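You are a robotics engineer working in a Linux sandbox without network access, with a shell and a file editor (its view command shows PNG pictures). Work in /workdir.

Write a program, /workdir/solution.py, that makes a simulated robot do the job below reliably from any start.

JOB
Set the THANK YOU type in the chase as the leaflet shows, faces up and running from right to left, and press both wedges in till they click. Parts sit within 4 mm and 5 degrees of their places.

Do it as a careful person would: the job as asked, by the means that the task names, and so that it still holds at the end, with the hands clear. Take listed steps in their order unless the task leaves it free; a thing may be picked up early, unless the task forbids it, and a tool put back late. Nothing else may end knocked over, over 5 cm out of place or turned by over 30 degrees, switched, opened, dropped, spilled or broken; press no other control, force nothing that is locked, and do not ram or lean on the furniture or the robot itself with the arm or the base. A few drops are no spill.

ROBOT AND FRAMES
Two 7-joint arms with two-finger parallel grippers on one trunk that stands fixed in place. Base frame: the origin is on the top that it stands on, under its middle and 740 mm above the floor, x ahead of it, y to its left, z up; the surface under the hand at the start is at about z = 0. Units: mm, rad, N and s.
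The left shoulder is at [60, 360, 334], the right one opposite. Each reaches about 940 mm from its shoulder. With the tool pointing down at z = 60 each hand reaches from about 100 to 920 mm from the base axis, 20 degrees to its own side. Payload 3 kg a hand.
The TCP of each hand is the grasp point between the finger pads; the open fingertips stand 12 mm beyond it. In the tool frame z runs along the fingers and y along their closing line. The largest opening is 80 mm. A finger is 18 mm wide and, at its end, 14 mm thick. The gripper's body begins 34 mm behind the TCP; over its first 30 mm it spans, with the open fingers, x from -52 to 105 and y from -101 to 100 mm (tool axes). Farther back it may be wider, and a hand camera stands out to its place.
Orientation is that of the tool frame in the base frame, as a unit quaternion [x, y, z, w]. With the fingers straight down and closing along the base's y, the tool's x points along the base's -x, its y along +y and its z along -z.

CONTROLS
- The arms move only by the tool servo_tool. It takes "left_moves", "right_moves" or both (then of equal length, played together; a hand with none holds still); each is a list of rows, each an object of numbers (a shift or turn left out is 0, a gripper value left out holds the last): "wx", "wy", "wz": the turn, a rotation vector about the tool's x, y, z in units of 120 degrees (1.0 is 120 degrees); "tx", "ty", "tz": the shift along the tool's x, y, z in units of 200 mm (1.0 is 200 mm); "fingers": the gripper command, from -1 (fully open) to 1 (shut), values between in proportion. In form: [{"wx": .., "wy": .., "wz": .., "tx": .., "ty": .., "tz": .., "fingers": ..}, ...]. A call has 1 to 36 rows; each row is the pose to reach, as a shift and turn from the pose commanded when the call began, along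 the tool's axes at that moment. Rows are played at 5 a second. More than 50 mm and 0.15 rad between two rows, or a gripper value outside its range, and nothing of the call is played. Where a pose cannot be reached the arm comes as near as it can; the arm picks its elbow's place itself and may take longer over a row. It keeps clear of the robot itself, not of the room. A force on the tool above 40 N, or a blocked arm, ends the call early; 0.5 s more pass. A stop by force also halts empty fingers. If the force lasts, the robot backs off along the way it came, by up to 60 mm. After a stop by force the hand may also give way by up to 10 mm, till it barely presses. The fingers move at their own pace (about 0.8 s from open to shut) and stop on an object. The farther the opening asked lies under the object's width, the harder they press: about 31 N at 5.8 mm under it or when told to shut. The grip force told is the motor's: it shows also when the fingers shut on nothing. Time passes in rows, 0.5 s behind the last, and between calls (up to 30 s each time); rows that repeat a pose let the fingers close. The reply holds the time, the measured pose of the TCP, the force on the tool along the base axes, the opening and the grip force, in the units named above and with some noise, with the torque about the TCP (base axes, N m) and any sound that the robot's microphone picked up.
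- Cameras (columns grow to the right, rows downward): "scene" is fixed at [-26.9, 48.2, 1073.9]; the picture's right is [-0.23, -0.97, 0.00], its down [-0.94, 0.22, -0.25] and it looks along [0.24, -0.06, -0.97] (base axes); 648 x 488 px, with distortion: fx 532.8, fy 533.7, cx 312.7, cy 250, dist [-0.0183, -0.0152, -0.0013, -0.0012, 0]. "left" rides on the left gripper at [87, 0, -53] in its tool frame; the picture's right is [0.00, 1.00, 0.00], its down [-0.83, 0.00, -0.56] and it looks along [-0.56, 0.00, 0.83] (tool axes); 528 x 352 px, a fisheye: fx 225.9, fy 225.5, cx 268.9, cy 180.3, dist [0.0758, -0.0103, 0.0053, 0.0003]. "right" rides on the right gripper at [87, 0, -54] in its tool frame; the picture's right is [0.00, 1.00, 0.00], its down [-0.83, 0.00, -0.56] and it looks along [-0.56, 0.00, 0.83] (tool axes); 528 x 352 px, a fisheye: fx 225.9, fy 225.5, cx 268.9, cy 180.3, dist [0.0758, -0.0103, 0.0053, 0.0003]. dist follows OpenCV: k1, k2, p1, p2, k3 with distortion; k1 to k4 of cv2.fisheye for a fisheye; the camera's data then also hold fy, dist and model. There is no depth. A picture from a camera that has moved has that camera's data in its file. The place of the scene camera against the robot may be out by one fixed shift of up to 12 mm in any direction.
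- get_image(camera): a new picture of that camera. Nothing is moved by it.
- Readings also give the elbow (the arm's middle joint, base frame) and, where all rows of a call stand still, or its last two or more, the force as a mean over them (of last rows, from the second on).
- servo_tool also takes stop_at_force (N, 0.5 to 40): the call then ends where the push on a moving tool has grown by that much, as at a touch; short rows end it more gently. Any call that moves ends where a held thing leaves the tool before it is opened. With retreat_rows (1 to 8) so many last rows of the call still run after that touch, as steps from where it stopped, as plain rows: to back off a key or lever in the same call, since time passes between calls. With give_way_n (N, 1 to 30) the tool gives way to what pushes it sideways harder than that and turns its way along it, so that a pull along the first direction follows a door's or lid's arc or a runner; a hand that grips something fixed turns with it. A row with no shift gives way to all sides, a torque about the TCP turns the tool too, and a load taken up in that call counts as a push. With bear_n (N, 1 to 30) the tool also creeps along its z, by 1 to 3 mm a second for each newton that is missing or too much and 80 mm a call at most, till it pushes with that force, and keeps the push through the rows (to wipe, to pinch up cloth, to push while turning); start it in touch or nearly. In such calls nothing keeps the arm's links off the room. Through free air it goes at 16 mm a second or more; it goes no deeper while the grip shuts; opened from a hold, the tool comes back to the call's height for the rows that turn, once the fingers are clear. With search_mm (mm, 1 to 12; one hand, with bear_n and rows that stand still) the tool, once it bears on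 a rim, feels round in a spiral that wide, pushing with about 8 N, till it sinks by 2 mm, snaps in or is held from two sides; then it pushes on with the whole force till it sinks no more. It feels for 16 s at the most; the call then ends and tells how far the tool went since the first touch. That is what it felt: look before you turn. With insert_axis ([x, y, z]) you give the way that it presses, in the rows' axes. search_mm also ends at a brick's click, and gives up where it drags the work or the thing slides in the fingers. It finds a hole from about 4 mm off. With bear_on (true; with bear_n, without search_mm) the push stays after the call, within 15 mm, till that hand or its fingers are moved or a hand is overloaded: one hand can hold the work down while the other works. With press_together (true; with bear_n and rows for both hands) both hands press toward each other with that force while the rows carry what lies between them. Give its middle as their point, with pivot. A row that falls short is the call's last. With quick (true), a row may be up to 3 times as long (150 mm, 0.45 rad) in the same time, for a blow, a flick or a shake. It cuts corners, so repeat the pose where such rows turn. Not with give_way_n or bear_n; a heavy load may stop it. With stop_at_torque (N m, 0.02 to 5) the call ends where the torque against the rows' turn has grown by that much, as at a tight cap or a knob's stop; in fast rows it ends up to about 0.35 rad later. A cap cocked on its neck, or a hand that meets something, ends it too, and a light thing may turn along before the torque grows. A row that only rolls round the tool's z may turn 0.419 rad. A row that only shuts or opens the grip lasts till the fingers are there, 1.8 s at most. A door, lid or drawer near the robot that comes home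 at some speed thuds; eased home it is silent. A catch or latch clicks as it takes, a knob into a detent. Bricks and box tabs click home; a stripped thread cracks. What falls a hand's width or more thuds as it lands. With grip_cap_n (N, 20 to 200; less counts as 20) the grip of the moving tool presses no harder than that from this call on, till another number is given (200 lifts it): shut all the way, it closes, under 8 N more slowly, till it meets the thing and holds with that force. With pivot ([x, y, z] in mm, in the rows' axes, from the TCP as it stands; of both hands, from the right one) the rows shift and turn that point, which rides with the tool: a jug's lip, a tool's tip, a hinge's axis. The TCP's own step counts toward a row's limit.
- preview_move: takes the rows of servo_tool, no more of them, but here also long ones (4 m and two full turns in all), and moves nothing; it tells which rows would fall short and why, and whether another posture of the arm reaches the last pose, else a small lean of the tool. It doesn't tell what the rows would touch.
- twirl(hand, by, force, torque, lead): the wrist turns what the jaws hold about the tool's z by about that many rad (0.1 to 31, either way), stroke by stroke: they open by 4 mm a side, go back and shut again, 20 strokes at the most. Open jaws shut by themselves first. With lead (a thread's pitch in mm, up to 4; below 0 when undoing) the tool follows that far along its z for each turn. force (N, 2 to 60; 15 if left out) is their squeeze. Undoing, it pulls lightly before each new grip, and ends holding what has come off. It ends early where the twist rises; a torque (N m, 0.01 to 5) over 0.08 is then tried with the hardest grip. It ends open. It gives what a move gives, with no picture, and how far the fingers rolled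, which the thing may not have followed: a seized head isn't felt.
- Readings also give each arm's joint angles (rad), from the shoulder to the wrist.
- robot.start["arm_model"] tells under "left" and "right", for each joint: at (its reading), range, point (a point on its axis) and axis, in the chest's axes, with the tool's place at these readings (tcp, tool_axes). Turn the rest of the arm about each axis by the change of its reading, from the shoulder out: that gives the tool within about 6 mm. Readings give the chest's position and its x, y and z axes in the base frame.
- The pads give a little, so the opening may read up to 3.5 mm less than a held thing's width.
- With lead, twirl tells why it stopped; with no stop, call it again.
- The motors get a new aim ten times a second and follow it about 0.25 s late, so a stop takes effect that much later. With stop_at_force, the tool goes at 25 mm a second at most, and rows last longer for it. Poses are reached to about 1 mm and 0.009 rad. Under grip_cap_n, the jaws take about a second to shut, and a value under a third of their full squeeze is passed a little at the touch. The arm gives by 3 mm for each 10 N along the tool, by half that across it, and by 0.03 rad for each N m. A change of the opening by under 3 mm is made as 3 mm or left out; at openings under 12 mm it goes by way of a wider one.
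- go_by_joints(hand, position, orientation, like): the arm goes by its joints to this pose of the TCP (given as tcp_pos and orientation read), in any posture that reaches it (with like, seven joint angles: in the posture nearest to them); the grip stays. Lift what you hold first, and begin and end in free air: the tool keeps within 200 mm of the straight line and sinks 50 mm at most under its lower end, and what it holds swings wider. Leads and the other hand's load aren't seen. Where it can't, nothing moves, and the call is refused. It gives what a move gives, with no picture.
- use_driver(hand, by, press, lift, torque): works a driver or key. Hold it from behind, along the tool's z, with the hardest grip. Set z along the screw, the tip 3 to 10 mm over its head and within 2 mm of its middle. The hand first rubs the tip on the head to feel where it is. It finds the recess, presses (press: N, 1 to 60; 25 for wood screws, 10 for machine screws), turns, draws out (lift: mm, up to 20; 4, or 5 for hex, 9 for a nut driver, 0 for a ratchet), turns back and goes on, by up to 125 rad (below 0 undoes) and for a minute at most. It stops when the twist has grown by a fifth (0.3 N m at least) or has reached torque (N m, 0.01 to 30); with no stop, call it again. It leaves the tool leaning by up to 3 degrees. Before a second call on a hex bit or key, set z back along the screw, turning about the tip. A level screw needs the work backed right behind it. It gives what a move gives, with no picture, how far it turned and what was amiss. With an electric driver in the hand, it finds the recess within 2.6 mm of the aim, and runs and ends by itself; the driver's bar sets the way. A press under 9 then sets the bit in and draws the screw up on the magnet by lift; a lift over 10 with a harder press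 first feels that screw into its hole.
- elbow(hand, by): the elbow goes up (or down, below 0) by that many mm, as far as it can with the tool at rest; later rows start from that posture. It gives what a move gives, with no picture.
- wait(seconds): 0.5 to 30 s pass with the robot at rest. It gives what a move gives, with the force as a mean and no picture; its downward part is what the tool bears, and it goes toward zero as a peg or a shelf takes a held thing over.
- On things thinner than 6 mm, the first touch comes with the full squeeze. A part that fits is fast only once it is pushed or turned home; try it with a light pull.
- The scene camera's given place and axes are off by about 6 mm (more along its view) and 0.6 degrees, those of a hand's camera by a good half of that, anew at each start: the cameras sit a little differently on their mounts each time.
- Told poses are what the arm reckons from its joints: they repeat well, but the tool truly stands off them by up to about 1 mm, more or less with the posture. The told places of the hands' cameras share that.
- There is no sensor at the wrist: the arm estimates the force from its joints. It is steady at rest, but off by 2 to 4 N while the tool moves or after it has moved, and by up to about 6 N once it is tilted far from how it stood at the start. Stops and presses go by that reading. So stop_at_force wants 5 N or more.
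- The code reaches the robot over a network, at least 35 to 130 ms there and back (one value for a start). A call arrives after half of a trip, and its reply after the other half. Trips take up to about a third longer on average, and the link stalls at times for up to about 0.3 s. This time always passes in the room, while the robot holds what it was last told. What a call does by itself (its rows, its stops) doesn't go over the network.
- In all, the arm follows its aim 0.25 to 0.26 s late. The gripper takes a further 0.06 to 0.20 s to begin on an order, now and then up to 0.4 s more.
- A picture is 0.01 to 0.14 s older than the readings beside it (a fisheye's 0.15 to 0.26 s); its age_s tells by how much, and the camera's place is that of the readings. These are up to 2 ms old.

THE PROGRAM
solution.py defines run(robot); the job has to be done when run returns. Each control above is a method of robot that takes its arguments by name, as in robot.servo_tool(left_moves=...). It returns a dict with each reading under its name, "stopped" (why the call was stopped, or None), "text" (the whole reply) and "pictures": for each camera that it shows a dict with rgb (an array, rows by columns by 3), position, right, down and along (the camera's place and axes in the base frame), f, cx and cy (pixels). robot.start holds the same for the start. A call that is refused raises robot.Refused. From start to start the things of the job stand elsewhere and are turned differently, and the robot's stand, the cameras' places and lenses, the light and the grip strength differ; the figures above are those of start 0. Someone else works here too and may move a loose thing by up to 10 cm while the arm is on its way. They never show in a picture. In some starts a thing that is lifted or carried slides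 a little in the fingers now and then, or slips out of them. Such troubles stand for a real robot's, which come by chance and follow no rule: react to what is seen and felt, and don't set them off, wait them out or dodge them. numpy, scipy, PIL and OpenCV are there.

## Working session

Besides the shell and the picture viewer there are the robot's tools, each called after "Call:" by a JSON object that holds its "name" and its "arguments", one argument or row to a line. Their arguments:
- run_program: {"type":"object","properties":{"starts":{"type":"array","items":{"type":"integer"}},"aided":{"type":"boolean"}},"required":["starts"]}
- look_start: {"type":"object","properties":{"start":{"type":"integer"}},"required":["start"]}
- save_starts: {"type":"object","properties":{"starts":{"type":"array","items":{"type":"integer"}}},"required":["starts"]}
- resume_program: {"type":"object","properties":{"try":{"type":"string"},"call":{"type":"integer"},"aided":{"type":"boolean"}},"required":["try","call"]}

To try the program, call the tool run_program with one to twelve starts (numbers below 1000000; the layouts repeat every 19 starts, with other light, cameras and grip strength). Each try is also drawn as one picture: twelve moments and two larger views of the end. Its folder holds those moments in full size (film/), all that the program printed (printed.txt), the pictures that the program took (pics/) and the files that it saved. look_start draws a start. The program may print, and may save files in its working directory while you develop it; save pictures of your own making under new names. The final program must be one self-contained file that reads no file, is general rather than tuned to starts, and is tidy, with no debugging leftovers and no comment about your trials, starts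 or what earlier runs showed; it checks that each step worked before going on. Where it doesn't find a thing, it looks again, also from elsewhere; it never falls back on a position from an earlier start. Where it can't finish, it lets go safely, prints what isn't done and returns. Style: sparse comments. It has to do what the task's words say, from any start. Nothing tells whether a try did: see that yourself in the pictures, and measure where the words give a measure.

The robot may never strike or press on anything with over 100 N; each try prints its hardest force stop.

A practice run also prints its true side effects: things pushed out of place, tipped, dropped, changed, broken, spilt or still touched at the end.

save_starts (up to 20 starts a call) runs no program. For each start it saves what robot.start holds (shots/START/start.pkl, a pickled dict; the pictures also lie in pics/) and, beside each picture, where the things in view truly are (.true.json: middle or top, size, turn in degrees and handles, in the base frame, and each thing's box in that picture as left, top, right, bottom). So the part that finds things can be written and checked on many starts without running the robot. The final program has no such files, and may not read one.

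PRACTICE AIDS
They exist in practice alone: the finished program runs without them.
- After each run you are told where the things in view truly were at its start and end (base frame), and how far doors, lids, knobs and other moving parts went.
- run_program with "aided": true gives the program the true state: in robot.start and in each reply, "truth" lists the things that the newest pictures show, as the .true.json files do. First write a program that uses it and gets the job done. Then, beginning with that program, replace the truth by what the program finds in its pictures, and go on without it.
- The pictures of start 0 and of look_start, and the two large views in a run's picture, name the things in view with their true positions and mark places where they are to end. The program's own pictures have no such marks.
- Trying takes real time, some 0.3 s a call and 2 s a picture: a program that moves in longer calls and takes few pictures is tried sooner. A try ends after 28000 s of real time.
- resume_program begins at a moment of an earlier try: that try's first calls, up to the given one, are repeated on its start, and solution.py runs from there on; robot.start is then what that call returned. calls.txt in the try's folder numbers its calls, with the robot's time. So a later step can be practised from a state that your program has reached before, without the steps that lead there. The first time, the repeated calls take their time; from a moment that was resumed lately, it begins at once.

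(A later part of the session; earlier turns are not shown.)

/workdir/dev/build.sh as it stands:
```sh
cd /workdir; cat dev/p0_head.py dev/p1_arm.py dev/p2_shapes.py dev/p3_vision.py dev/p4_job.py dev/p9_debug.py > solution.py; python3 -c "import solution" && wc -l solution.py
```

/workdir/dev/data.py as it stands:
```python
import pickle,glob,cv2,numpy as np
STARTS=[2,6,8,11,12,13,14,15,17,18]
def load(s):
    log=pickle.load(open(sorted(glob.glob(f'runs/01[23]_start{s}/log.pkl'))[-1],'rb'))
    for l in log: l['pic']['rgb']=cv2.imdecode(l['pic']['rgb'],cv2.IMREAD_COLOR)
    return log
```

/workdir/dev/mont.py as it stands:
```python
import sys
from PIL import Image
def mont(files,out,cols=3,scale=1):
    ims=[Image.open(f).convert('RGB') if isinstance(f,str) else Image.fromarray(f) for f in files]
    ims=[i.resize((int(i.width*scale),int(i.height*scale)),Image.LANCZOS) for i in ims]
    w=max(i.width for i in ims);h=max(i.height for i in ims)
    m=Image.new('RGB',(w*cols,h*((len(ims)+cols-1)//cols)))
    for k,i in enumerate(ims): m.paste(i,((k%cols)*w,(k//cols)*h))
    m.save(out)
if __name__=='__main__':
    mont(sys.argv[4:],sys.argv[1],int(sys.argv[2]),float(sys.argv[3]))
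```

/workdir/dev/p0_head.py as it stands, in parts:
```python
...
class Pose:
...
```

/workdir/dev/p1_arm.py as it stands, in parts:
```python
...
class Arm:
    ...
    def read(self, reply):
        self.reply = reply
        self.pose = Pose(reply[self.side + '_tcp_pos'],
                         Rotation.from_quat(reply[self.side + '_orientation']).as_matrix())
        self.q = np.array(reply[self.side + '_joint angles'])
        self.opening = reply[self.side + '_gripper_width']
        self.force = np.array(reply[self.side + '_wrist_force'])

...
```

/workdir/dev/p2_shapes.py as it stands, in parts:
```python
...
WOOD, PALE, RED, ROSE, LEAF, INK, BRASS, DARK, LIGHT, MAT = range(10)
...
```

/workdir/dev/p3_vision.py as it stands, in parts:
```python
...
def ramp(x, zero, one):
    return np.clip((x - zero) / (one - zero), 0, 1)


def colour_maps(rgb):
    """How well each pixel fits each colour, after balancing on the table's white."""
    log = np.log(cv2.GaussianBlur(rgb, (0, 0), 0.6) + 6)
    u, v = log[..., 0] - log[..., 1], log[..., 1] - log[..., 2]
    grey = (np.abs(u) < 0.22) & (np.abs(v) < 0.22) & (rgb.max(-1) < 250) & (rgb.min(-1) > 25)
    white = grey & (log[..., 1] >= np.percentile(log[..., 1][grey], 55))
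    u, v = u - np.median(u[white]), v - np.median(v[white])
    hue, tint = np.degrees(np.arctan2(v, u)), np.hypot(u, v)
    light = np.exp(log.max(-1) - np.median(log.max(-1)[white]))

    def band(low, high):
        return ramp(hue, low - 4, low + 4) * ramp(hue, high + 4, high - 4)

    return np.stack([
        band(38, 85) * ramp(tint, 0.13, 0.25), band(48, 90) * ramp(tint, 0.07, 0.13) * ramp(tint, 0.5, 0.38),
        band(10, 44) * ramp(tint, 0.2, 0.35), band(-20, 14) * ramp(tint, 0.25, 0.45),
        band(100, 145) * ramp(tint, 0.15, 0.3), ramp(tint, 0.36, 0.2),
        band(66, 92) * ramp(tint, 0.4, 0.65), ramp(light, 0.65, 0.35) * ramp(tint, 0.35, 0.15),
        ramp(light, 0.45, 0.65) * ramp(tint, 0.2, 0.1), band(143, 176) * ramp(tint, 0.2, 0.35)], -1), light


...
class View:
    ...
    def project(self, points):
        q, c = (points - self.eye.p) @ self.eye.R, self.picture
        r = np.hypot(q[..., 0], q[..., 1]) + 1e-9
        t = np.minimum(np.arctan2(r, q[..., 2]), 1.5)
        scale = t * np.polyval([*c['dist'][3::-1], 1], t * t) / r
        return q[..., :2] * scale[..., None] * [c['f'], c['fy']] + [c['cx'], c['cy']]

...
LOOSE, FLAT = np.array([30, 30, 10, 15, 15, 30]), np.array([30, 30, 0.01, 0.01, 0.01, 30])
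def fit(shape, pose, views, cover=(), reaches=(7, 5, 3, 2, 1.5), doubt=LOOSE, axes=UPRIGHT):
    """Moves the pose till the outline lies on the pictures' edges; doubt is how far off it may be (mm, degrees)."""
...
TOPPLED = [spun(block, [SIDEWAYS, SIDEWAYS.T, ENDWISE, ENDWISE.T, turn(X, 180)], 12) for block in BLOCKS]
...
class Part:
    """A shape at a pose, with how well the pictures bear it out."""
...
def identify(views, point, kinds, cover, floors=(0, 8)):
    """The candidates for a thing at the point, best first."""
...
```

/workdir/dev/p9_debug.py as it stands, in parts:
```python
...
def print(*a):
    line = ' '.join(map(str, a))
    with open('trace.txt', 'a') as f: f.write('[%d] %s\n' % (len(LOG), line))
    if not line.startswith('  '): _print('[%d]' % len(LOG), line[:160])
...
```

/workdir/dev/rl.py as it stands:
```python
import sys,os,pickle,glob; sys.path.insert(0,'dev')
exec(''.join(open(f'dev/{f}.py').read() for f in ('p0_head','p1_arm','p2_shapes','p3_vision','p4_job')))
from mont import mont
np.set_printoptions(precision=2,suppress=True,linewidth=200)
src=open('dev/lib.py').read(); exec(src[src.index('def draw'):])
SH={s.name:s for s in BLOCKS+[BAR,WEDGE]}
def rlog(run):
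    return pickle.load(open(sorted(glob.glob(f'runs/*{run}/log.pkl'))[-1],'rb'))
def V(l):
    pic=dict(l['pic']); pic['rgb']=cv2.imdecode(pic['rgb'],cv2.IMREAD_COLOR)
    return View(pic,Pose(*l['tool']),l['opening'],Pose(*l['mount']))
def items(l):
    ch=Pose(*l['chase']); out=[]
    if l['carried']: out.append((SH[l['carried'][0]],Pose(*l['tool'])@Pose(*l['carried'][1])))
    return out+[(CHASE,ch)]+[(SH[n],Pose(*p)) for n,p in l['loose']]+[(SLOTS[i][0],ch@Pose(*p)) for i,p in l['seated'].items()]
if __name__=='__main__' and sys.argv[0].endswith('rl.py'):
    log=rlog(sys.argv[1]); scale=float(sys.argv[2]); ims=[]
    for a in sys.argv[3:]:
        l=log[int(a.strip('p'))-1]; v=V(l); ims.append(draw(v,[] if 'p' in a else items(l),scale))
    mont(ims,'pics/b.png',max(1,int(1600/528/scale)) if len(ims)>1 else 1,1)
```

```bash
cd /workdir; cut -c1-200 runs/015_start0/trace.txt | head -90; python3 dev/rl.py 015_start0 1.5 36p 37p 37 38
```

```text
[24]   survey heart(367,172) wedge(296,-362) flower(173,133) wedge(307,-398) bar(359,-283) Y(477,260) A(467,343) bar(252,-393) O(473,96) N(443,170) T(369,238) K(295,305) H(289,108) U(190,258)
[26]     seen T [369.2 237.9  20.5] yaw -91 tilt 0 0.78 0.67 rival 0.44 2 | true letter t block [ 0.2 -0.1  0.5] yaw -92 tilt 0
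[26]     T set 1.1 
[27]       pre-grasp [0.4 0.2 0.4] 0.76 0.63
[28]       in hand [ 0.2 -0.1 -0.3  0.  -0.1 -0.1] 0.86 0.46
[28]       chase [-1.1 -0.7 -0.   0.3] 0.67
[28]       seat [-0.1  0.8 -0.2] None [-0.9 -0.5  0.8]
[29]       chase [-0.1  0.3  0.2  0. ] 0.63
[29]       confirm [-0.1  0.2  0.   0.9  0.2  0.3] 0.77 0.64
[31]     seen H [289.7 108.4  20.2] yaw -91 tilt 0 0.73 0.63 rival 0.35 2 | true letter h block [-0.3  0.4  0.2] yaw -92 tilt 0
[31]     H set 1.0 
[32]       pre-grasp [ 0.  -0.1 -0.1] 0.70 0.57
[33]       in hand [ 0.   0.2 -0.5  0.  -0.8 -0. ] 0.94 0.36
[33]       chase [ 0.4 -0.5 -0.3  0. ] 0.61
[33]       seat [0.  0.5 0. ] None [-0.9  2.1 -0.2]
[34]       chase [ 0.  -0.1 -0.2 -0. ] 0.56
[34]       confirm [-0.3  0.4  0.4 -1.2  0.4 -0. ] 0.75 0.69
[36]     seen O [465.  344.4  15.9] yaw 160 tilt 163 0.79 0.42 rival 0.98 2 | true letter a block [-3.   1.4 -2.1] yaw -20 tilt 17
[37]     seen U [465.9 344.   16.5] yaw 159 tilt 162 0.64 0.53 rival 1.00 3 | true letter a block [-2.1  1.  -1.5] yaw -20 tilt 17
[38]     seen N [467.8 343.6  16.4] yaw -20 tilt 162 0.69 0.65 rival 1.00 4 | true letter a block [-0.2  0.6 -1.6] yaw -20 tilt 17
[38]     N set 14.0 move
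[39]       pre-grasp [ 0.1  0.  -0.1] 0.85 0.75
[40]       in hand [ 0.3  0.1 -2.8  0.1 -5.3 -0. ] 0.98 0.77
[40]       put down [-1.4  1.2  3.9] stopped in row 20 (right hand): the force on the tool changed by as much as was asked; the commanded pose now lies on the row's line, as far along as the tool got
[42]     seen N [443.5 170.2  20.2] yaw -91 tilt 0 0.73 0.63 rival 0.79 2 | true letter n block [0.5 0.2 0.2] yaw -92 tilt 0
[44]     seen A [ 276.1 -227.6   20.2] yaw 48 tilt 90 0.83 0.66 rival 0.60 2 | true letter a block [0.1 0.4 0.2] yaw 49 tilt 90
[44]     A set 14.0 move
[45]       pre-grasp [-0.5 -0.4  1.2] 0.64 0.33
[45] Setback: the A is not where it was
[52]     seen A [ 276.1 -227.4   19.9] yaw 48 tilt 90 0.83 0.69 rival 0.51 2 | true letter a block [ 0.1  0.6 -0.1] yaw 49 tilt 90
[52]     A set 14.0 move
[53]       pre-grasp [-0.7 -0.9  0.9] 0.65 0.36
[53] Setback: the A is not where it was
[55]     seen A [ 276.1 -227.3   20.1] yaw 47 tilt 90 0.84 0.68 rival 0.69 2 | true letter a block [0.1 0.7 0.1] yaw 49 tilt 90
[55]     A set 14.0 move
[56]       pre-grasp [-0.7 -0.6  1.2] 0.62 0.31
[56] Setback: the A is not where it was
[63]     seen A [ 277.8 -228.7   19.8] yaw -130 tilt 90 0.36 0.57 rival 0.83 2 | true letter a block [ 1.8 -0.7 -0.2] yaw 49 tilt 90
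[63]     A set 14.0 move
[64]       pre-grasp [-0.7 -0.3 -1. ] -0.09 0.34
[64] Setback: the A is not where it was
[66]     seen K [ 275.1 -227.1   19.3] yaw -131 tilt 93 0.99 0.73 rival 1.00 2 | true letter a block [-0.9  0.9 -0.7] yaw 49 tilt 90
[67]     seen A [ 275.9 -227.3   19.8] yaw 47 tilt 90 0.79 0.46 rival 0.55 3 | true letter a block [-0.1  0.7 -0.2] yaw 49 tilt 90
[67]     A set 14.0 move
[68]       pre-grasp [-0.6 -0.5  2.4] 0.66 0.34
[68] Setback: the A is not where it was
[70]     seen A [ 276.2 -227.6   20.1] yaw 48 tilt 90 0.82 0.64 rival 0.63 2 | true letter a block [0.2 0.4 0.1] yaw 49 tilt 90
[70]     A set 14.0 move
[71]       pre-grasp [-1.   0.1 -1.1] 0.63 0.27
[71] Setback: the A is not where it was
[73]     seen A [ 275.9 -227.4   20.1] yaw 48 tilt 90 0.83 0.70 rival 0.65 2 | true letter a block [-0.1  0.6  0.1] yaw 49 tilt 90
[73]     A set 14.0 move
[74]       pre-grasp [-0.3 -0.3 -1. ] 0.63 0.28
[74] Setback: the A is not where it was
[74] end: seated 2 clicked 0 time 540 cpu 146
```

View /workdir/pics/b.png

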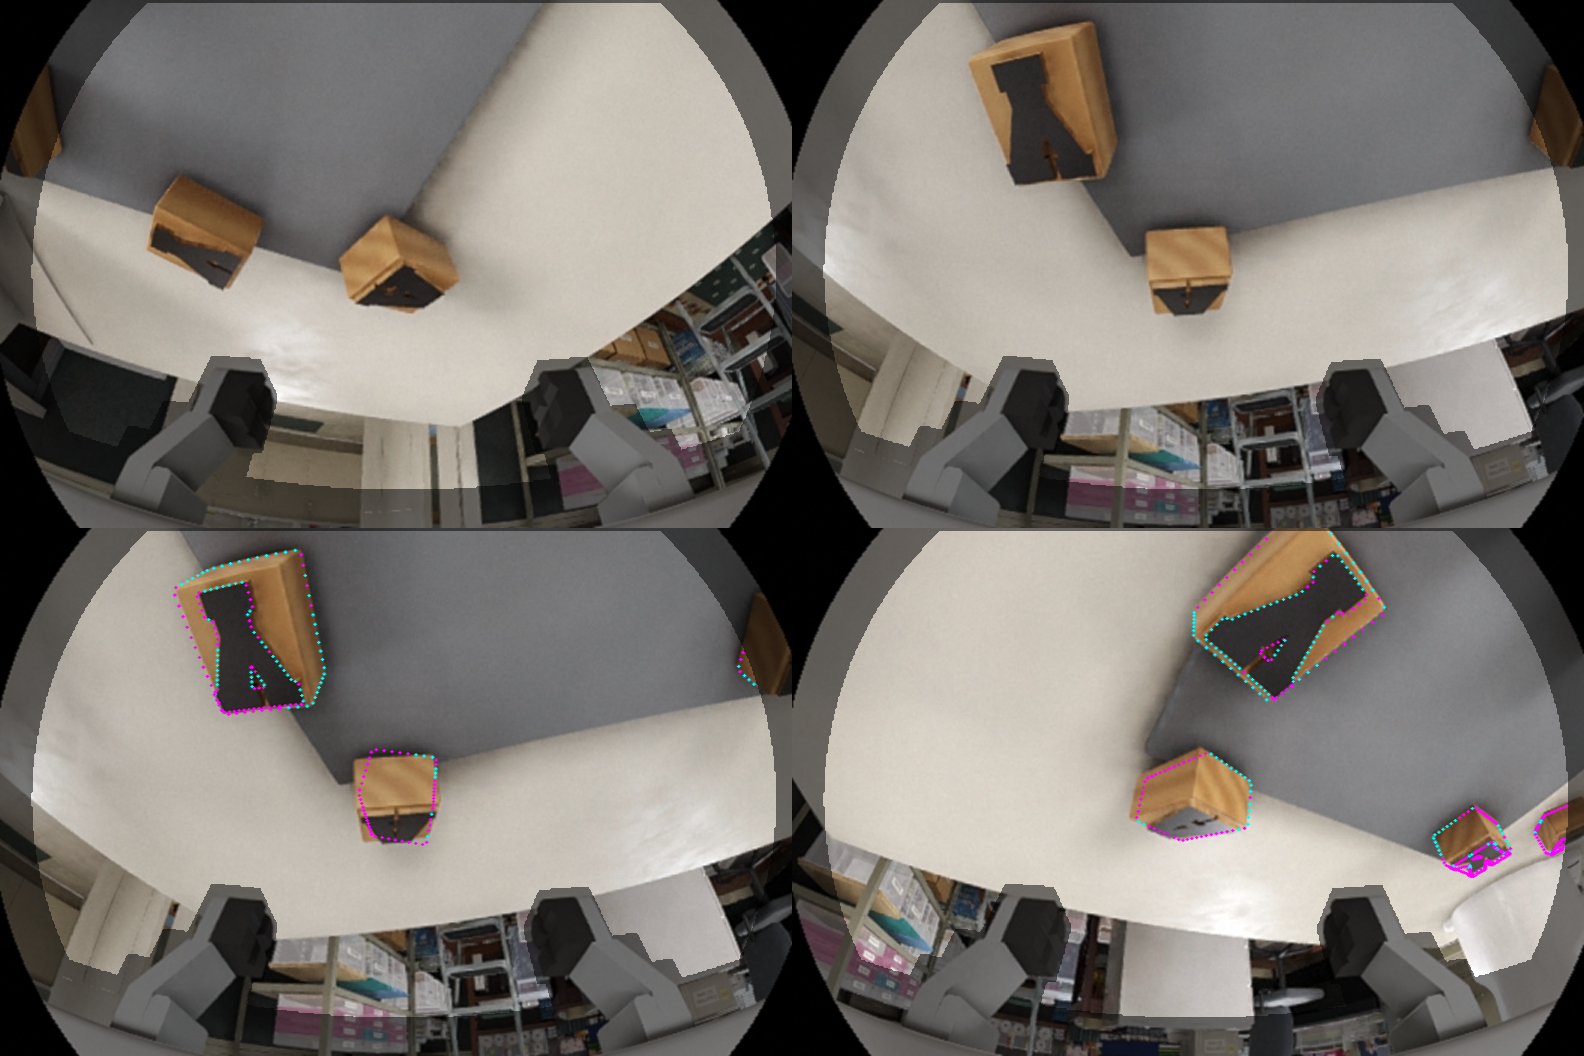

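```bash
cd /workdir; cut -c1-190 runs/015_start2/trace.txt | sed -n '17,140p' | grep -v "chase \[" ; grep -n "left the tool" runs/015_start2/calls.txt | cut -c1-300; head -5 runs/015_start2/calls.txt | cut -c1-300
```

```text
[39]       confirm [-0.   0.1  0.7 -0.3  0.  -0. ] 0.83 0.63
[41]     seen A [416.3 360.8  16.6] yaw 58 tilt 13 0.78 0.66  2 | true letter a block [-1.7 -0.2  0.6] yaw 58 tilt 13
[41]     A set 0.6 
[42]       pre-grasp [-0.2  0.2  0.3] 0.83 0.56
[43]       in hand [-0.1  0.2 -0.8 -0.  -1.   0. ] 0.93 0.42
[43]       seat [-0.8  0.5 -0.5] None [-0.6  3.4  0.5]
[44]       confirm [-0.   0.2  0.3  0.5 -0.2  0.5] 0.84 0.66
[46]     seen N [432.7 187.8  20.1] yaw 76 tilt 1 0.75 0.62 rival 0.87 2 | true letter n block [-1.3  0.8  0.1] yaw 77 tilt 0
[46]     N set 0.1 
[47]       pre-grasp [ 0.3  0.1 -0.2] 0.71 0.46
[48]       in hand [ 0.1 -0.3 -0.  -0.1  0.9  0.1] 0.94 0.32
[48]       seat [ 0.2 -0.1 -0.1] None [-0.2  1.1 -1.2]
[49]       confirm [-0.   0.6  0.4  0.9  0.1  0.3] 0.76 0.70
[51]     seen K [189.6 171.7  12.1] yaw 78 tilt 3 0.75 0.56  2 | true letter k block [-0.4 -0.3  0.1] yaw 79 tilt 0
[51]     K set 0.9 
[52]       pre-grasp [-0.  -0.2 -0.2] 0.75 0.51
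[52] other posture [ 1.7  0.4 -0.7  2.4  0.4  0.6  1.2] [ 1.8  0.5 -0.9  2.4  0.8  0.5  1.9]
[52] Setback: stopped (right hand): the held thing left the tool; the commanded pose is now the measured one
[66]   survey H(299,50) wedge(298,-230) heart(483,293) wedge(238,-294) flower(272,178) bar(421,-315) bar(344,-383) Y(426,275) O(416,102) U(183,267)
[68]     seen K [299.7  52.   16.3] yaw -166 tilt 104 0.93 0.54 rival 1.00 2 | true letter k block [-0.3  2.   0.3] yaw 41 tilt 171
[69]     seen K [298.9  51.   16.1] yaw 41 tilt 170 0.97 0.71 rival 1.00 3 | true letter k block [-1.1  1.   0.1] yaw 41 tilt 171
[70]     seen K [299.   50.9  16. ] yaw -138 tilt 171 0.98 0.72 rival 1.00 4 | true letter k block [-1.   0.9 -0. ] yaw 41 tilt 171
[70]     K set 14.0 move
[71]       pre-grasp [ 0.1 -0.9 -0.1] 1.00 0.64
[72]       in hand [-0.1 -0.   0.2  0.  -0.3  0. ] 1.00 0.89
[72]       put down [0.9 0.3 0.2] stopped in row 18 (right hand): the force on the tool changed by as much as was asked; the commanded pose now lies on the row's line, as far along as the to
[74]     seen K [212.1  59.7  20.4] yaw 43 tilt 90 1.00 0.93 rival 1.00 2 | true letter k block [ 0.1 -0.3  0.4] yaw 44 tilt 90
[75]     seen K [211.4  60.1  19.7] yaw -133 tilt 92 1.00 0.67 rival 1.00 3 | true letter k block [-0.6  0.1 -0.3] yaw 44 tilt 90
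[76]     seen K [211.9  59.8  20.1] yaw 44 tilt 90 0.86 0.53 rival 0.81 4 | true letter k block [-0.1 -0.2  0.1] yaw 44 tilt 90
[76]     K set 14.0 move
[76] refused right [ 0.9  0.3  0.5  2.3 -0.5  1.1 -3.5] [ 0.8  0.5  0.7  2.2 -0.8  1.3 -3.4] [187.4  65.8 129.6] [192.  80.  99.] it found no way there; nothing moved
[76] refused right [ 0.8  0.4  0.6  2.2 -0.7  1.2 -3.4] [ 0.8  0.5  0.7  2.2 -0.8  1.3 -3.4] [190.   68.7 111.8] [192.  80.  99.] it found no way there; nothing moved
[76] refused right [ 0.8  0.4  0.6  2.2 -0.7  1.2 -3.4] [ 0.9  0.5  0.6  2.2 -0.8  1.3 -3.5] [190.   68.7 111.8] [192.  80.  99.] it found no way there; nothing moved
[76] refused right [ 0.8  0.4  0.6  2.2 -0.7  1.2 -3.4] [ 0.9  0.5  0.6  2.2 -0.8  1.2 -3.4] [190.   68.7 111.8] [191.  74. 105.] it found no way there; nothing moved
[76] Setback: no free way for the right arm
[78]     seen U [215.1  62.5  24.1] yaw -146 tilt 92 0.55 0.39  2 | true letter k block [3.1 2.5 4.1] yaw 44 tilt 90
[78]     U set 14.0 move
[79]       pre-grasp [ 0.4 -1.7 10. ] 0.82 0.15
[79] Setback: the U is not where it was
[81]     seen U [183.3 267.4  11.2] yaw -4 tilt 0 0.84 0.61 rival 0.61 2 | true letter u block [-0.7  0.4 -0.8] yaw -5 tilt 0
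[83]     seen K [211.7  59.8  20. ] yaw 45 tilt 90 1.00 0.97 rival 1.00 2 | true letter k block [-0.3 -0.2  0. ] yaw 44 tilt 90
[84]     seen K [211.6  59.9  20. ] yaw 46 tilt 91 1.00 0.74 rival 1.00 3 | true letter k block [-0.4 -0.1  0. ] yaw 44 tilt 90
[85]     seen K [211.9  59.7  20.1] yaw 44 tilt 90 0.87 0.55 rival 0.68 4 | true letter k block [-0.1 -0.3  0.1] yaw 44 tilt 90
[85]     K set 14.0 move
[86]       pre-grasp [-0.8  1.   0.3] 1.00 0.78
[87]       in hand [ 0.4  0.2  0.3  0.   2.2 -0. ] 0.99 0.63
[87]       put down [ 0.3 -0.2  0.1] None
[89]     seen K [ 179.1 -165.2   20.3] yaw 90 tilt 90 0.89 0.67 rival 0.95 2 | true letter k block [-0.9  1.8  0.3] yaw -90 tilt 90
[90]     seen K [ 179.4 -165.2   20.2] yaw -90 tilt 91 0.72 0.43 rival 0.54 3 | true letter k block [-0.6  1.8  0.2] yaw -90 tilt 90
[90]     K set 14.0 move
[91]       pre-grasp [-1.  -0.4  1.3] 0.67 0.26
[91] Setback: the K is not where it was
[93]     seen K [ 177.7 -164.8   20.2] yaw 91 tilt 90 0.50 0.53 rival 0.98 2 | true letter k block [-2.3  2.2  0.2] yaw -90 tilt 90
[99]     seen K [ 179.4 -165.2   20.1] yaw 90 tilt 91 0.90 0.70 rival 0.94 2 | true letter k block [-0.6  1.8  0.1] yaw -90 tilt 90
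[100]     seen K [ 179.2 -165.    20.3] yaw -94 tilt 94 0.75 0.39 rival 0.68 3 | true letter k block [-0.8  2.   0.3] yaw -90 tilt 90
[100]     K set 14.0 move
[101]       pre-grasp [-1.2  0.1  4.5] 0.77 0.30
[101] Setback: the K is not where it was
[103]     seen U [ 178.5 -161.6   21.1] yaw -83 tilt 90 0.52 0.49 rival 1.00 2 | true letter k block [-1.5  5.4  1.1] yaw -90 tilt 90
[104]     seen N [ 176.8 -164.4   19.7] yaw 90 tilt 90 0.43 0.43 rival 1.00 3 | true letter k block [-3.2  2.6 -0.3] yaw -90 tilt 90
[105]     seen A [ 176.6 -165.2   19.5] yaw 90 tilt 90 0.57 0.48 rival 1.00 4 | true letter k block [-3.4  1.8 -0.5] yaw -90 tilt 90
[105]     A set 14.0 move
[106]       pre-grasp [-0.1 -0.5  1.1] 0.47 0.48
[106] other posture [ 1.3  0.3  0.1  2.3 -0.1  0.5 -1.3] [ 1.3  0.3  0.1  2.3 -0.   0.6 -0.2]
[106] Setback: stopped (left hand): the held thing left the tool; the commanded pose is now the measured one
[120]   survey heart(483,293) wedge(298,-229) wedge(239,-294) K(173,-167) flower(272,178) bar(421,-315) bar(344,-383) Y(426,276) O(416,102) U(183,267)
[122]     seen O [ 172.4 -161.7   24.1] yaw 118 tilt 93 0.68 0.42 rival 0.99 2 | true letter k block [-2.6  5.3  4.1] yaw -69 tilt 90
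[123]     seen K [ 172.5 -167.2   19.9] yaw 111 tilt 90 0.47 0.59 rival 1.00 3 | true letter k block [-2.5 -0.2 -0.1] yaw -69 tilt 90
[124]     seen Y [ 171.6 -165.6   19.7] yaw 110 tilt 90 0.56 0.41  4 | true letter k block [-3.4  1.4 -0.3] yaw -69 tilt 90
[124]     Y set 14.0 move
[124] refused left [ 1.3  0.5  0.1  2.  -0.   0.9 -3. ] [ 1.3  0.4  0.1  2.  -0.   1.  -3. ] [ 179.8 -184.2   89.6] [ 179. -184.  140.] it found no way there; nothing moved
[125]       pre-grasp [-0.1 -0.2 -0.4] 0.40 0.37
[125] Setback: the Y is not where it was
[125] end: seated 4 clicked 0 time 822 cpu 288
1 1.4 s servo_tool
2 2.8 s servo_tool
3 4.7 s go_by_joints
4 6.7 s go_by_joints
5 7.2 s get_image
```

```bash
cd /workdir; python3 dev/rl.py 015_start2 1 88 89 90 91 102 103 104 105 122
```

```text
(no output)
```

View /workdir/pics/b.png

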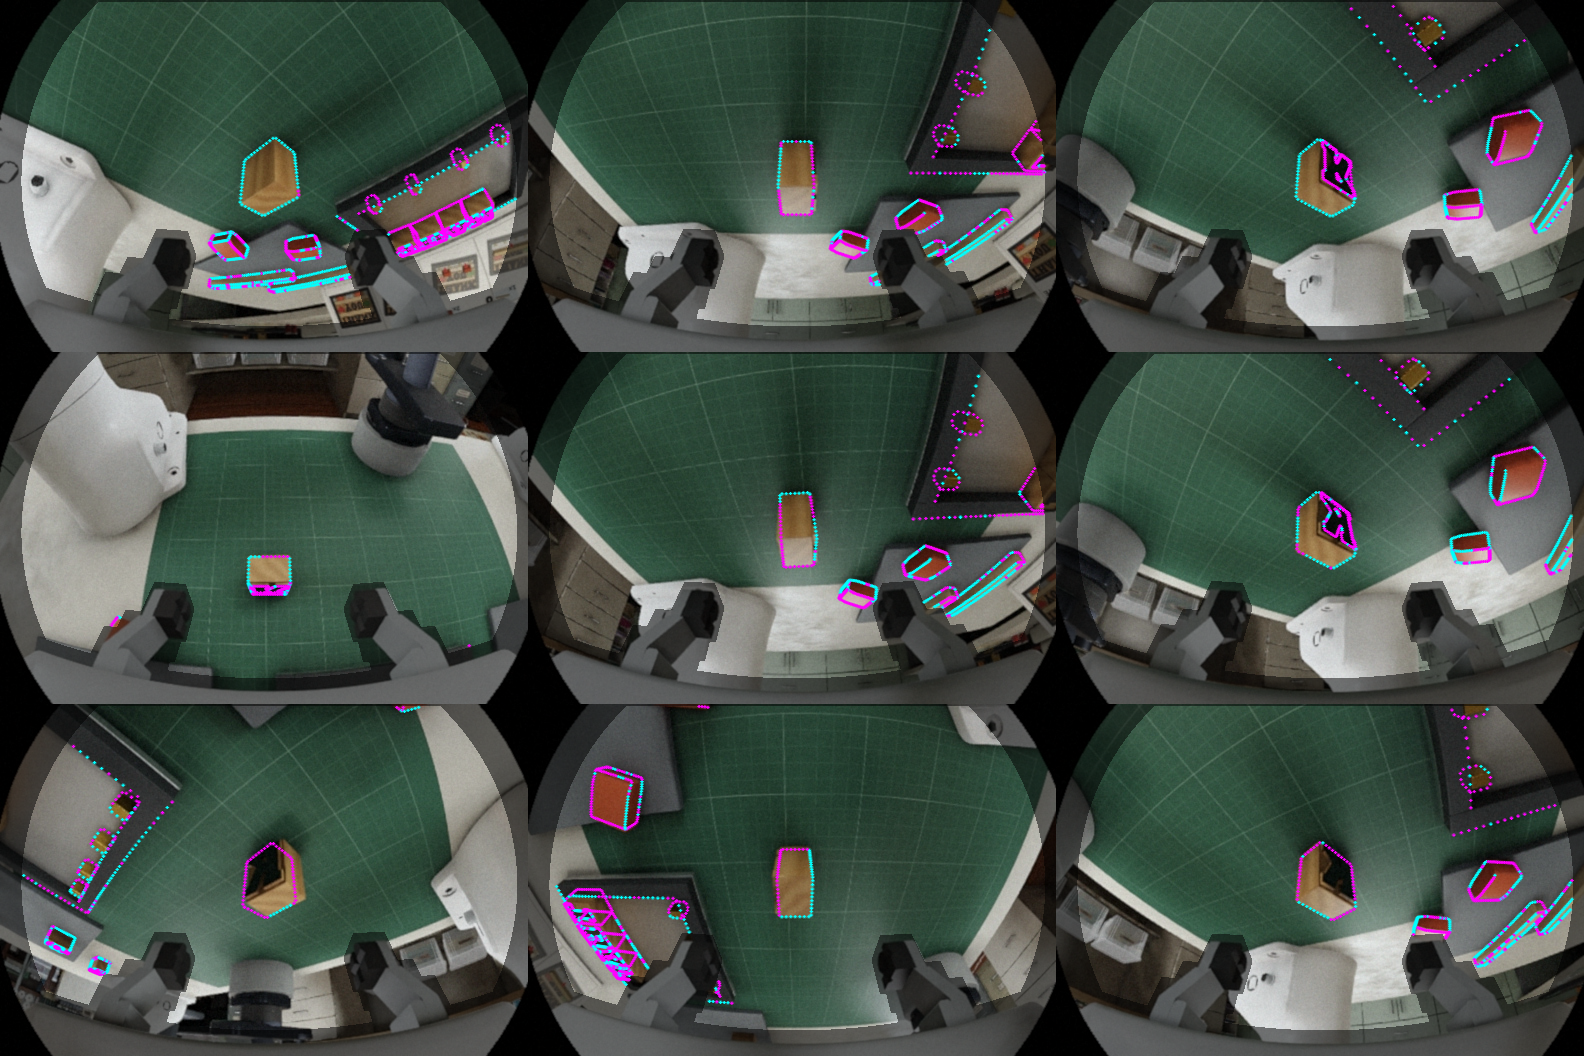

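```bash
cd /workdir; cat > dev/t17.py <<'EOF'
exec(open('dev/rl.py').read())
log=rlog('015_start2')
print([t for t in log[103]['truth'] if 'k block' in t['name']])
good=[Pose(*p) for n,p in log[101]['loose'] if n=='K'][0]
print(good.p,good.R)
vs=[V(log[i-1]) for i in (102,103,104,105)]
for n in (2,3,4):
    views=vs[:n]
    p=Part(SH['K'],fit(SH['K'],good,views,(),(4,3,2,1.5),FLAT),views)
    print(n,'true',p.pose.p,p.merit,p.gain,p.share,p.sharp,p.like,p.sure)
    for q in identify(views,good.p,TOPPLED,[])[:4]: print('    ',q.shape.name,q.pose.R[:,2],q.merit,q.gain,q.share,q.sharp,q.like)
ims=[]
for v in vs[1:3]:
    u=v.project(good.p).astype(int); s=np.s_[u[1]-50:u[1]+50,u[0]-50:u[0]+50]
    ims+=[cv2.resize(np.uint8(x),None,fx=4,fy=4,interpolation=0) for x in (np.clip(v.rgb[s]*1.5,0,255),np.dstack([v.maps[INK][s]]*3)*255,np.dstack([v.maps[WOOD][s]]*3)*255)]
    print(v.rgb[u[1]-5,u[0]-20:u[0]+30:4].astype(int).tolist())
mont(ims,'pics/b.png',3,1)
EOF
python3 dev/t17.py
```

```text
[{'name': 'letter k block', 'centre': [180.0, -167.0, 20.0], 'size': [32.0, 40.0, 23.0], 'yaw': -90.0, 'tilt': 90, 'foot_top_z': [0.0, 40.0]}]
[ 179.2  -164.96   20.33] [[-0.07  0.08  0.99]
 [ 0.02  1.   -0.08]
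 [-1.    0.02 -0.07]]
2 true [ 179.48 -164.91   20.33] 210.32540154507564 452.2407394258047 0.5535786303388143 0.2856966023863209 0.6237674521480064 False
     O [-1.   -0.05 -0.  ] 400.1362630690086 475.8086164211311 0.5670489163659946 0.4933589842707513 0.7
     K [-1.   -0.03 -0.  ] 394.09082344066394 442.59969194734185 0.4834522309032531 0.5400001230524407 0.7
     K [-1.   -0.03 -0.  ] 394.09082344063535 442.5996919473098 0.48345223090321643 0.5400001230524407 0.7
     O [-0.99 -0.12 -0.01] 390.3458217610777 475.11367901638744 0.5469773521637185 0.4750792947251643 0.7
3 true [ 178.96 -165.58   20.33] 150.99269308701903 396.90510433235244 0.4542617233981603 0.2554006135947927 0.5793346253605705 False
     A [-1.  0.  0.] 353.50247915922984 436.1802469939061 0.4498373361877557 0.46457589990740045 0.7
     A [-1.  0.  0.] 353.50247915919806 436.1802469938669 0.4498373361877259 0.46457589990740045 0.7
     A [-0.99 -0.06 -0.1 ] 287.7862389561188 398.5966279495221 0.3957661634538438 0.4219986793078534 0.7
     A [-0.99 -0.06 -0.1 ] 287.7862389561134 398.59662794951464 0.39576616345384347 0.4219986793078534 0.7
4 true [ 178.97 -165.65   20.33] 204.38854335750818 519.1036131338084 0.5914074917794645 0.2710967852115988 0.5812251934146426 False
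     K [-1. -0. -0.] 518.5768256470672 550.3805219032627 0.5710511217487475 0.5888821478092743 0.7
     K [-1. -0. -0.] 518.5768256470506 550.380521903245 0.5710511217487376 0.5888821478092743 0.7
     K [-1.   -0.01 -0.02] 462.7945525789827 535.0743657440275 0.5583560712942631 0.5649163223049587 0.7
     K [-1.   -0.01 -0.02] 462.79455257897445 535.074365744018 0.5583560712942599 0.5649163223049587 0.7
[[130, 97, 52], [149, 116, 70], [135, 101, 55], [67, 45, 17], [50, 36, 18], [1, 4, 2], [4, 9, 7], [3, 8, 7], [9, 13, 8], [11, 13, 13], [8, 13, 11], [4, 11, 6], [49, 72, 58]]
[[51, 41, 24], [8, 14, 9], [9, 16, 11], [11, 10, 6], [7, 11, 6], [5, 10, 8], [8, 15, 10], [39, 32, 13], [76, 54, 19], [151, 126, 76], [146, 118, 71], [135, 101, 58], [124, 98, 58]]
```

View /workdir/pics/b.png

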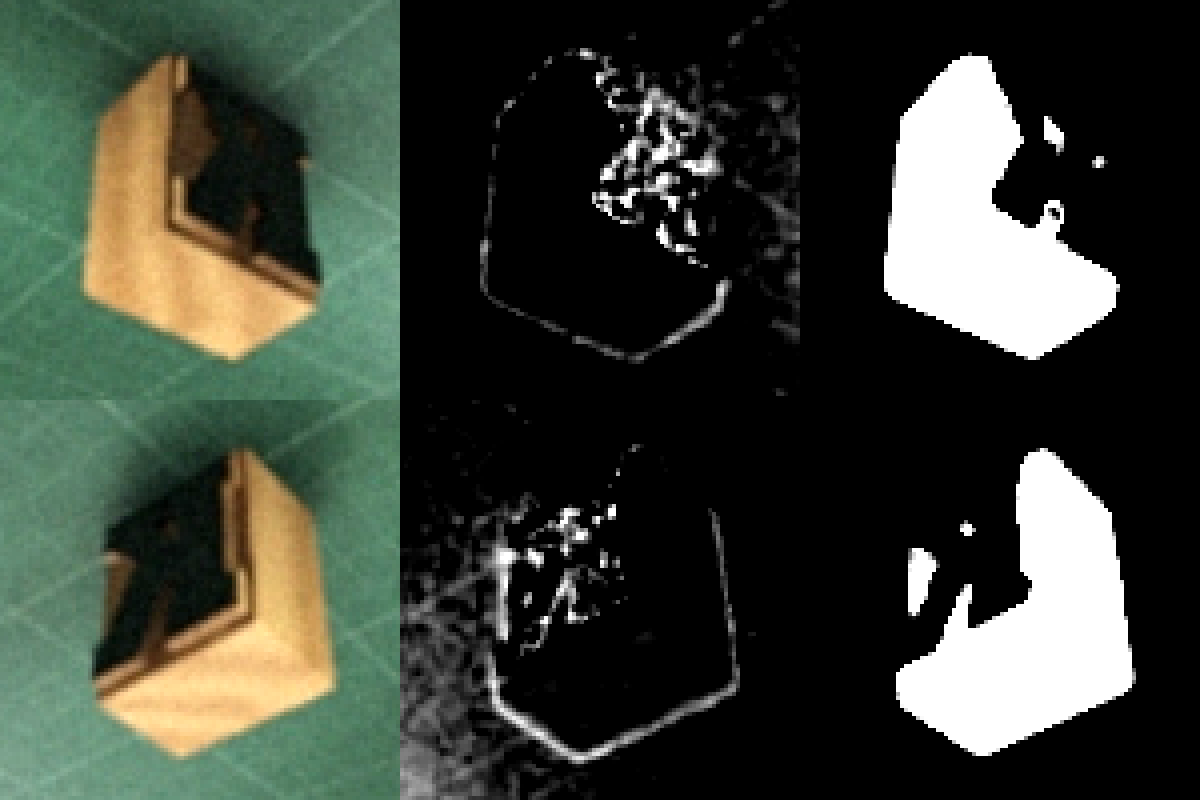

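```bash
cd /workdir; python3 - <<'EOF'
s=open('dev/p3_vision.py').read()
s=s.replace("ramp(tint, 0.15, 0.3), ramp(tint, 0.36, 0.2),","ramp(tint, 0.15, 0.3), np.maximum(ramp(tint, 0.36, 0.2), ramp(light, 0.18, 0.12)),")
open('dev/p3_vision.py','w').write(s)
EOF
python3 dev/t17.py | cut -c1-150 | head -20; cat dev/t13.py; cat dev/t11.py; sed -n 1,60p dev/lib.py | cut -c1-200
```

```text
[{'name': 'letter k block', 'centre': [180.0, -167.0, 20.0], 'size': [32.0, 40.0, 23.0], 'yaw': -90.0, 'tilt': 90, 'foot_top_z': [0.0, 40.0]}]
[ 179.2  -164.96   20.33] [[-0.07  0.08  0.99]
 [ 0.02  1.   -0.08]
 [-1.    0.02 -0.07]]
2 true [ 179.53 -164.91   20.33] 331.26051436105047 605.8222758669385 0.7415784312014481 0.38940374747229384 0.6234095299398049 True
     K [ 1.   -0.   -0.01] 368.2423044743678 560.1703647397295 0.6990253644297316 0.5358055022331017 0.6029749493856323
     K [ 1.   -0.01 -0.01] 366.97464705078073 559.4129837521399 0.6985716291224359 0.5338129672937393 0.6030628067898185
     K [ 1.   -0.01 -0.01] 363.9496138282431 560.5814899829785 0.6982838557948621 0.522108260040025 0.6042015793778913
     K [ 1. -0. -0.] 347.1310142534669 551.0236565952587 0.6843560902119105 0.5226397823759202 0.5949792773121808
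3 true [ 178.9  -165.49   20.33] 307.3529404382842 634.0041930816938 0.7245932322712992 0.38198017925388034 0.5901804031988052 True
     K [ 1.    0.02 -0.01] 383.29671954050923 573.3131599989159 0.6811745183887433 0.5788150774720826 0.5930181060823568
     K [ 1.    0.01 -0.  ] 382.758842270274 572.9921782672009 0.6813995500735331 0.5789956201810833 0.5927069519683833
     K [ 1.    0.02 -0.01] 382.4427249980683 572.9732811448129 0.6809297687376592 0.5781409534471152 0.5927601623990788
     K [ 1.    0.01 -0.  ] 363.2825282346109 561.6694706723151 0.671062615888814 0.5656056098844491 0.5877151994545501
4 true [ 179.   -165.63   20.33] 336.84372909772037 697.2304922883967 0.7938741597366776 0.3762718282683232 0.5916480523663162 False
     K [-1. -0. -0.] 518.5768256470672 550.3805219032627 0.5710511217487475 0.5888821478092743 0.7
     K [-1. -0. -0.] 518.5768256470506 550.380521903245 0.5710511217487376 0.5888821478092743 0.7
     K [-1.   -0.01 -0.02] 462.7945525789827 535.0743657440275 0.5583560712942631 0.5649163223049587 0.7
     K [-1.   -0.01 -0.02] 462.79455257897445 535.074365744018 0.5583560712942599 0.5649163223049587 0.7
[[130, 97, 52], [149, 116, 70], [135, 101, 55], [67, 45, 17], [50, 36, 18], [1, 4, 2], [4, 9, 7], [3, 8, 7], [9, 13, 8], [11, 13, 13], [8, 13, 11], [4
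exec(open('dev/lib.py').read())
cal=pickle.load(open('dev/cal.pkl','rb'))
E=[]; ims=[]
for s in ([int(a) for a in sys.argv[1:]] or STARTS):
    log=load(s); t0=time.time()
    lf=find_leaflet([view(l) for l in log if l['tag']=='first']); ch=Pose(*cal[s,'right'][2:])
    cover=[lf,box((-81,-92.5,0),(81,92.5,22),ch)]
    for tag in sorted({l['tag'] for l in log if '[' in l['tag']}):
        name=tag.split('[')[0]; ls=[l for l in log if l['tag']==tag]; c=eval(tag[len(name):])
        T=[t for t in truths(ls) if t['name']==name and t['centre']==c]
        if not T: continue
        V=[view(l,Pose(*cal[s,l['side']][:2])) for l in ls]
        F=identify(V,np.array(c)+[3,-3,2],USUAL,cover)
        if not F: print(s,'NONE',tag); continue
        p=F[0]; t,d,dy,dt,ok=compare(p,T)
        def differs(q): return q.shape is not p.shape or np.abs(q.pose.R@np.array(q.shape.symmetries)-p.pose.R).max((1,2)).min()>.5
        r=next((q for q in F if differs(q)),None); ratio=r.merit/p.merit if r else 0
        if p.shape is WEDGE and t['tilt']==0: dy=(dy+90)%180-90
        E.append((*d,dy,dt,p.share,p.sharp))
        if not ok or np.abs(d).max()>2 or abs(dy)>3 or abs(dt)>4 or ratio>.9:
            print(s,p.shape.name,short(t['name']),t['centre'],t['tilt'],d,int(dy),int(dt),int(p.gain),'%.2f %.2f %.2f'%(p.share,p.sharp,p.like),r and r.shape.name,'%.2f'%ratio)
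        if not ok or np.abs(d).max()>2 or abs(dy)>3 or abs(dt)>4: ims+=[draw(v,[(p.shape,p.pose)],2,110) for v in V[:2]]
    print('  %.0fs'%(time.time()-t0))
E=np.array(E); print(np.median(E,0),np.percentile(np.abs(E),90,0),E.min(0))
if ims: mont(ims[:36],'pics/b.png',6,1)
exec(open('dev/lib.py').read())
cal=pickle.load(open('dev/cal.pkl','rb'))
VERBOSE=len(sys.argv)>1
for s in ([int(a) for a in sys.argv[1:]] or STARTS):
    log=load(s); t0=time.time()
    mk=lambda tags:[view(l,Pose(*cal[s,l['side']][:2])) for l in log if l['tag'] in tags]
    lf=find_leaflet([view(l) for l in log if l['tag']=='first']); t=truth_of(log,'leaflet')[0]
    fr = Pose(np.array(t['centre']) * [1, 1, 0], turn(Z, t['yaw'] + 90))@Pose((-96,0,0), turn(Y,27))@Pose((30,0,148.5))
    print('START',s,lf[0].offset_from(fr),'%.1fs'%(time.time()-t0))
    ch=Pose(*cal[s,'right'][2:])
    cover=[lf,box((-81,-92.5,0),(81,92.5,22),ch)]
    V=mk(('survey',)); P=find_parts(V,np.array([340,0,0]),700,box((-300,-560,-50),(320,560,50),ch),cover)
    T=truths([l for l in log if l['tag']=='survey']); got=[]
    for p in P:
        t,d,dy,dt,ok=compare(p,T); got.append(id(t))
        if not ok or np.abs(d).max()>3 or abs(dy)>4 or abs(dt)>7: print('  ',p.shape.name,short(t['name']),t['centre'],t['tilt'],d,int(dy),int(dt),int(p.gain),'%.2f %.2f'%(p.share,p.sharp))
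    print('   missed',[(short(t['name']),t['centre'],t['tilt']) for t in T if id(t) not in got],'%.1fs'%(time.time()-t0), 'min share/sharp %.2f %.2f'%(min(p.share for p in P),min(p.sharp for p in P)))
import sys,os,pickle; sys.path.insert(0,'dev')
exec(''.join(open(f'dev/{f}.py').read() for f in ('p0_head','p1_arm','p2_shapes','p3_vision')))
from data import load,STARTS
from mont import mont
np.set_printoptions(precision=2,suppress=True,linewidth=200)
def view(l,mount=Pose()): return View(l['pic'],Pose(*l['tool']),l['opening'],mount)
def truth_of(log,name): return [t for l in log for t in l['truth'] if name in t['name']]
def draw(v,items,scale=2,crop=None):
    im=cv2.resize(v.picture['rgb'],None,fx=scale,fy=scale,interpolation=cv2.INTER_CUBIC).copy()
    im[cv2.resize(v.clear,None,fx=scale,fy=scale)<.5]//=2
    for shape,pose in items:
        P,g,o,s=v.edges(shape,pose,2)
        for (x,y),k,oo in zip((v.project(P)+.5)*scale-.5,s,o): cv2.circle(im,(int(x*8),int(y*8)),8,(0,255,255) if k>.3 and abs(oo)<1 else (255,0,255),-1,cv2.LINE_AA,3)
    if crop:
        c=((v.project(items[0][1].p)+.5)*scale).astype(int); im=np.pad(im,((crop,crop),(crop,crop),(0,0))); c=c.clip(0,np.array(im.shape[1::-1])-2*crop); im=im[c[1]:c[1]+2*crop,c[0]:c[0]+2*crop]
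    return im
def short(n): return n.split()[1].upper() if n.startswith('letter') else {'locking':'wedge','spacer':'bar'}.get(n.split()[0],n.split()[0])
def truths(ls):
    T={}
    for l in ls:
        for t in l['truth']:
            if 'board' not in t['name'] and 'type' not in t['name']: T[t['name'],tuple(t['centre'])]=t
    return list(T.values())
def compare(p,T):
    t=min(T,key=lambda t:np.linalg.norm(p.pose.p-t['centre'])); d=p.pose.p-t['centre']
    tilt=angle_between(p.pose.R[:,2],Z); yaw=np.degrees(np.arctan2(-p.pose.R[1,1],-p.pose.R[0,1]))
    per=360/min(2,len(p.shape.symmetries)); dy=(yaw-t['yaw']+per/2)%per-per/2
    dt=tilt-t['tilt']
    if p.shape is BAR: dt=min(tilt,180-tilt)-min(t['tilt'],180-t['tilt'])
    return t,d,dy,dt,short(t['name'])==p.shape.name
```

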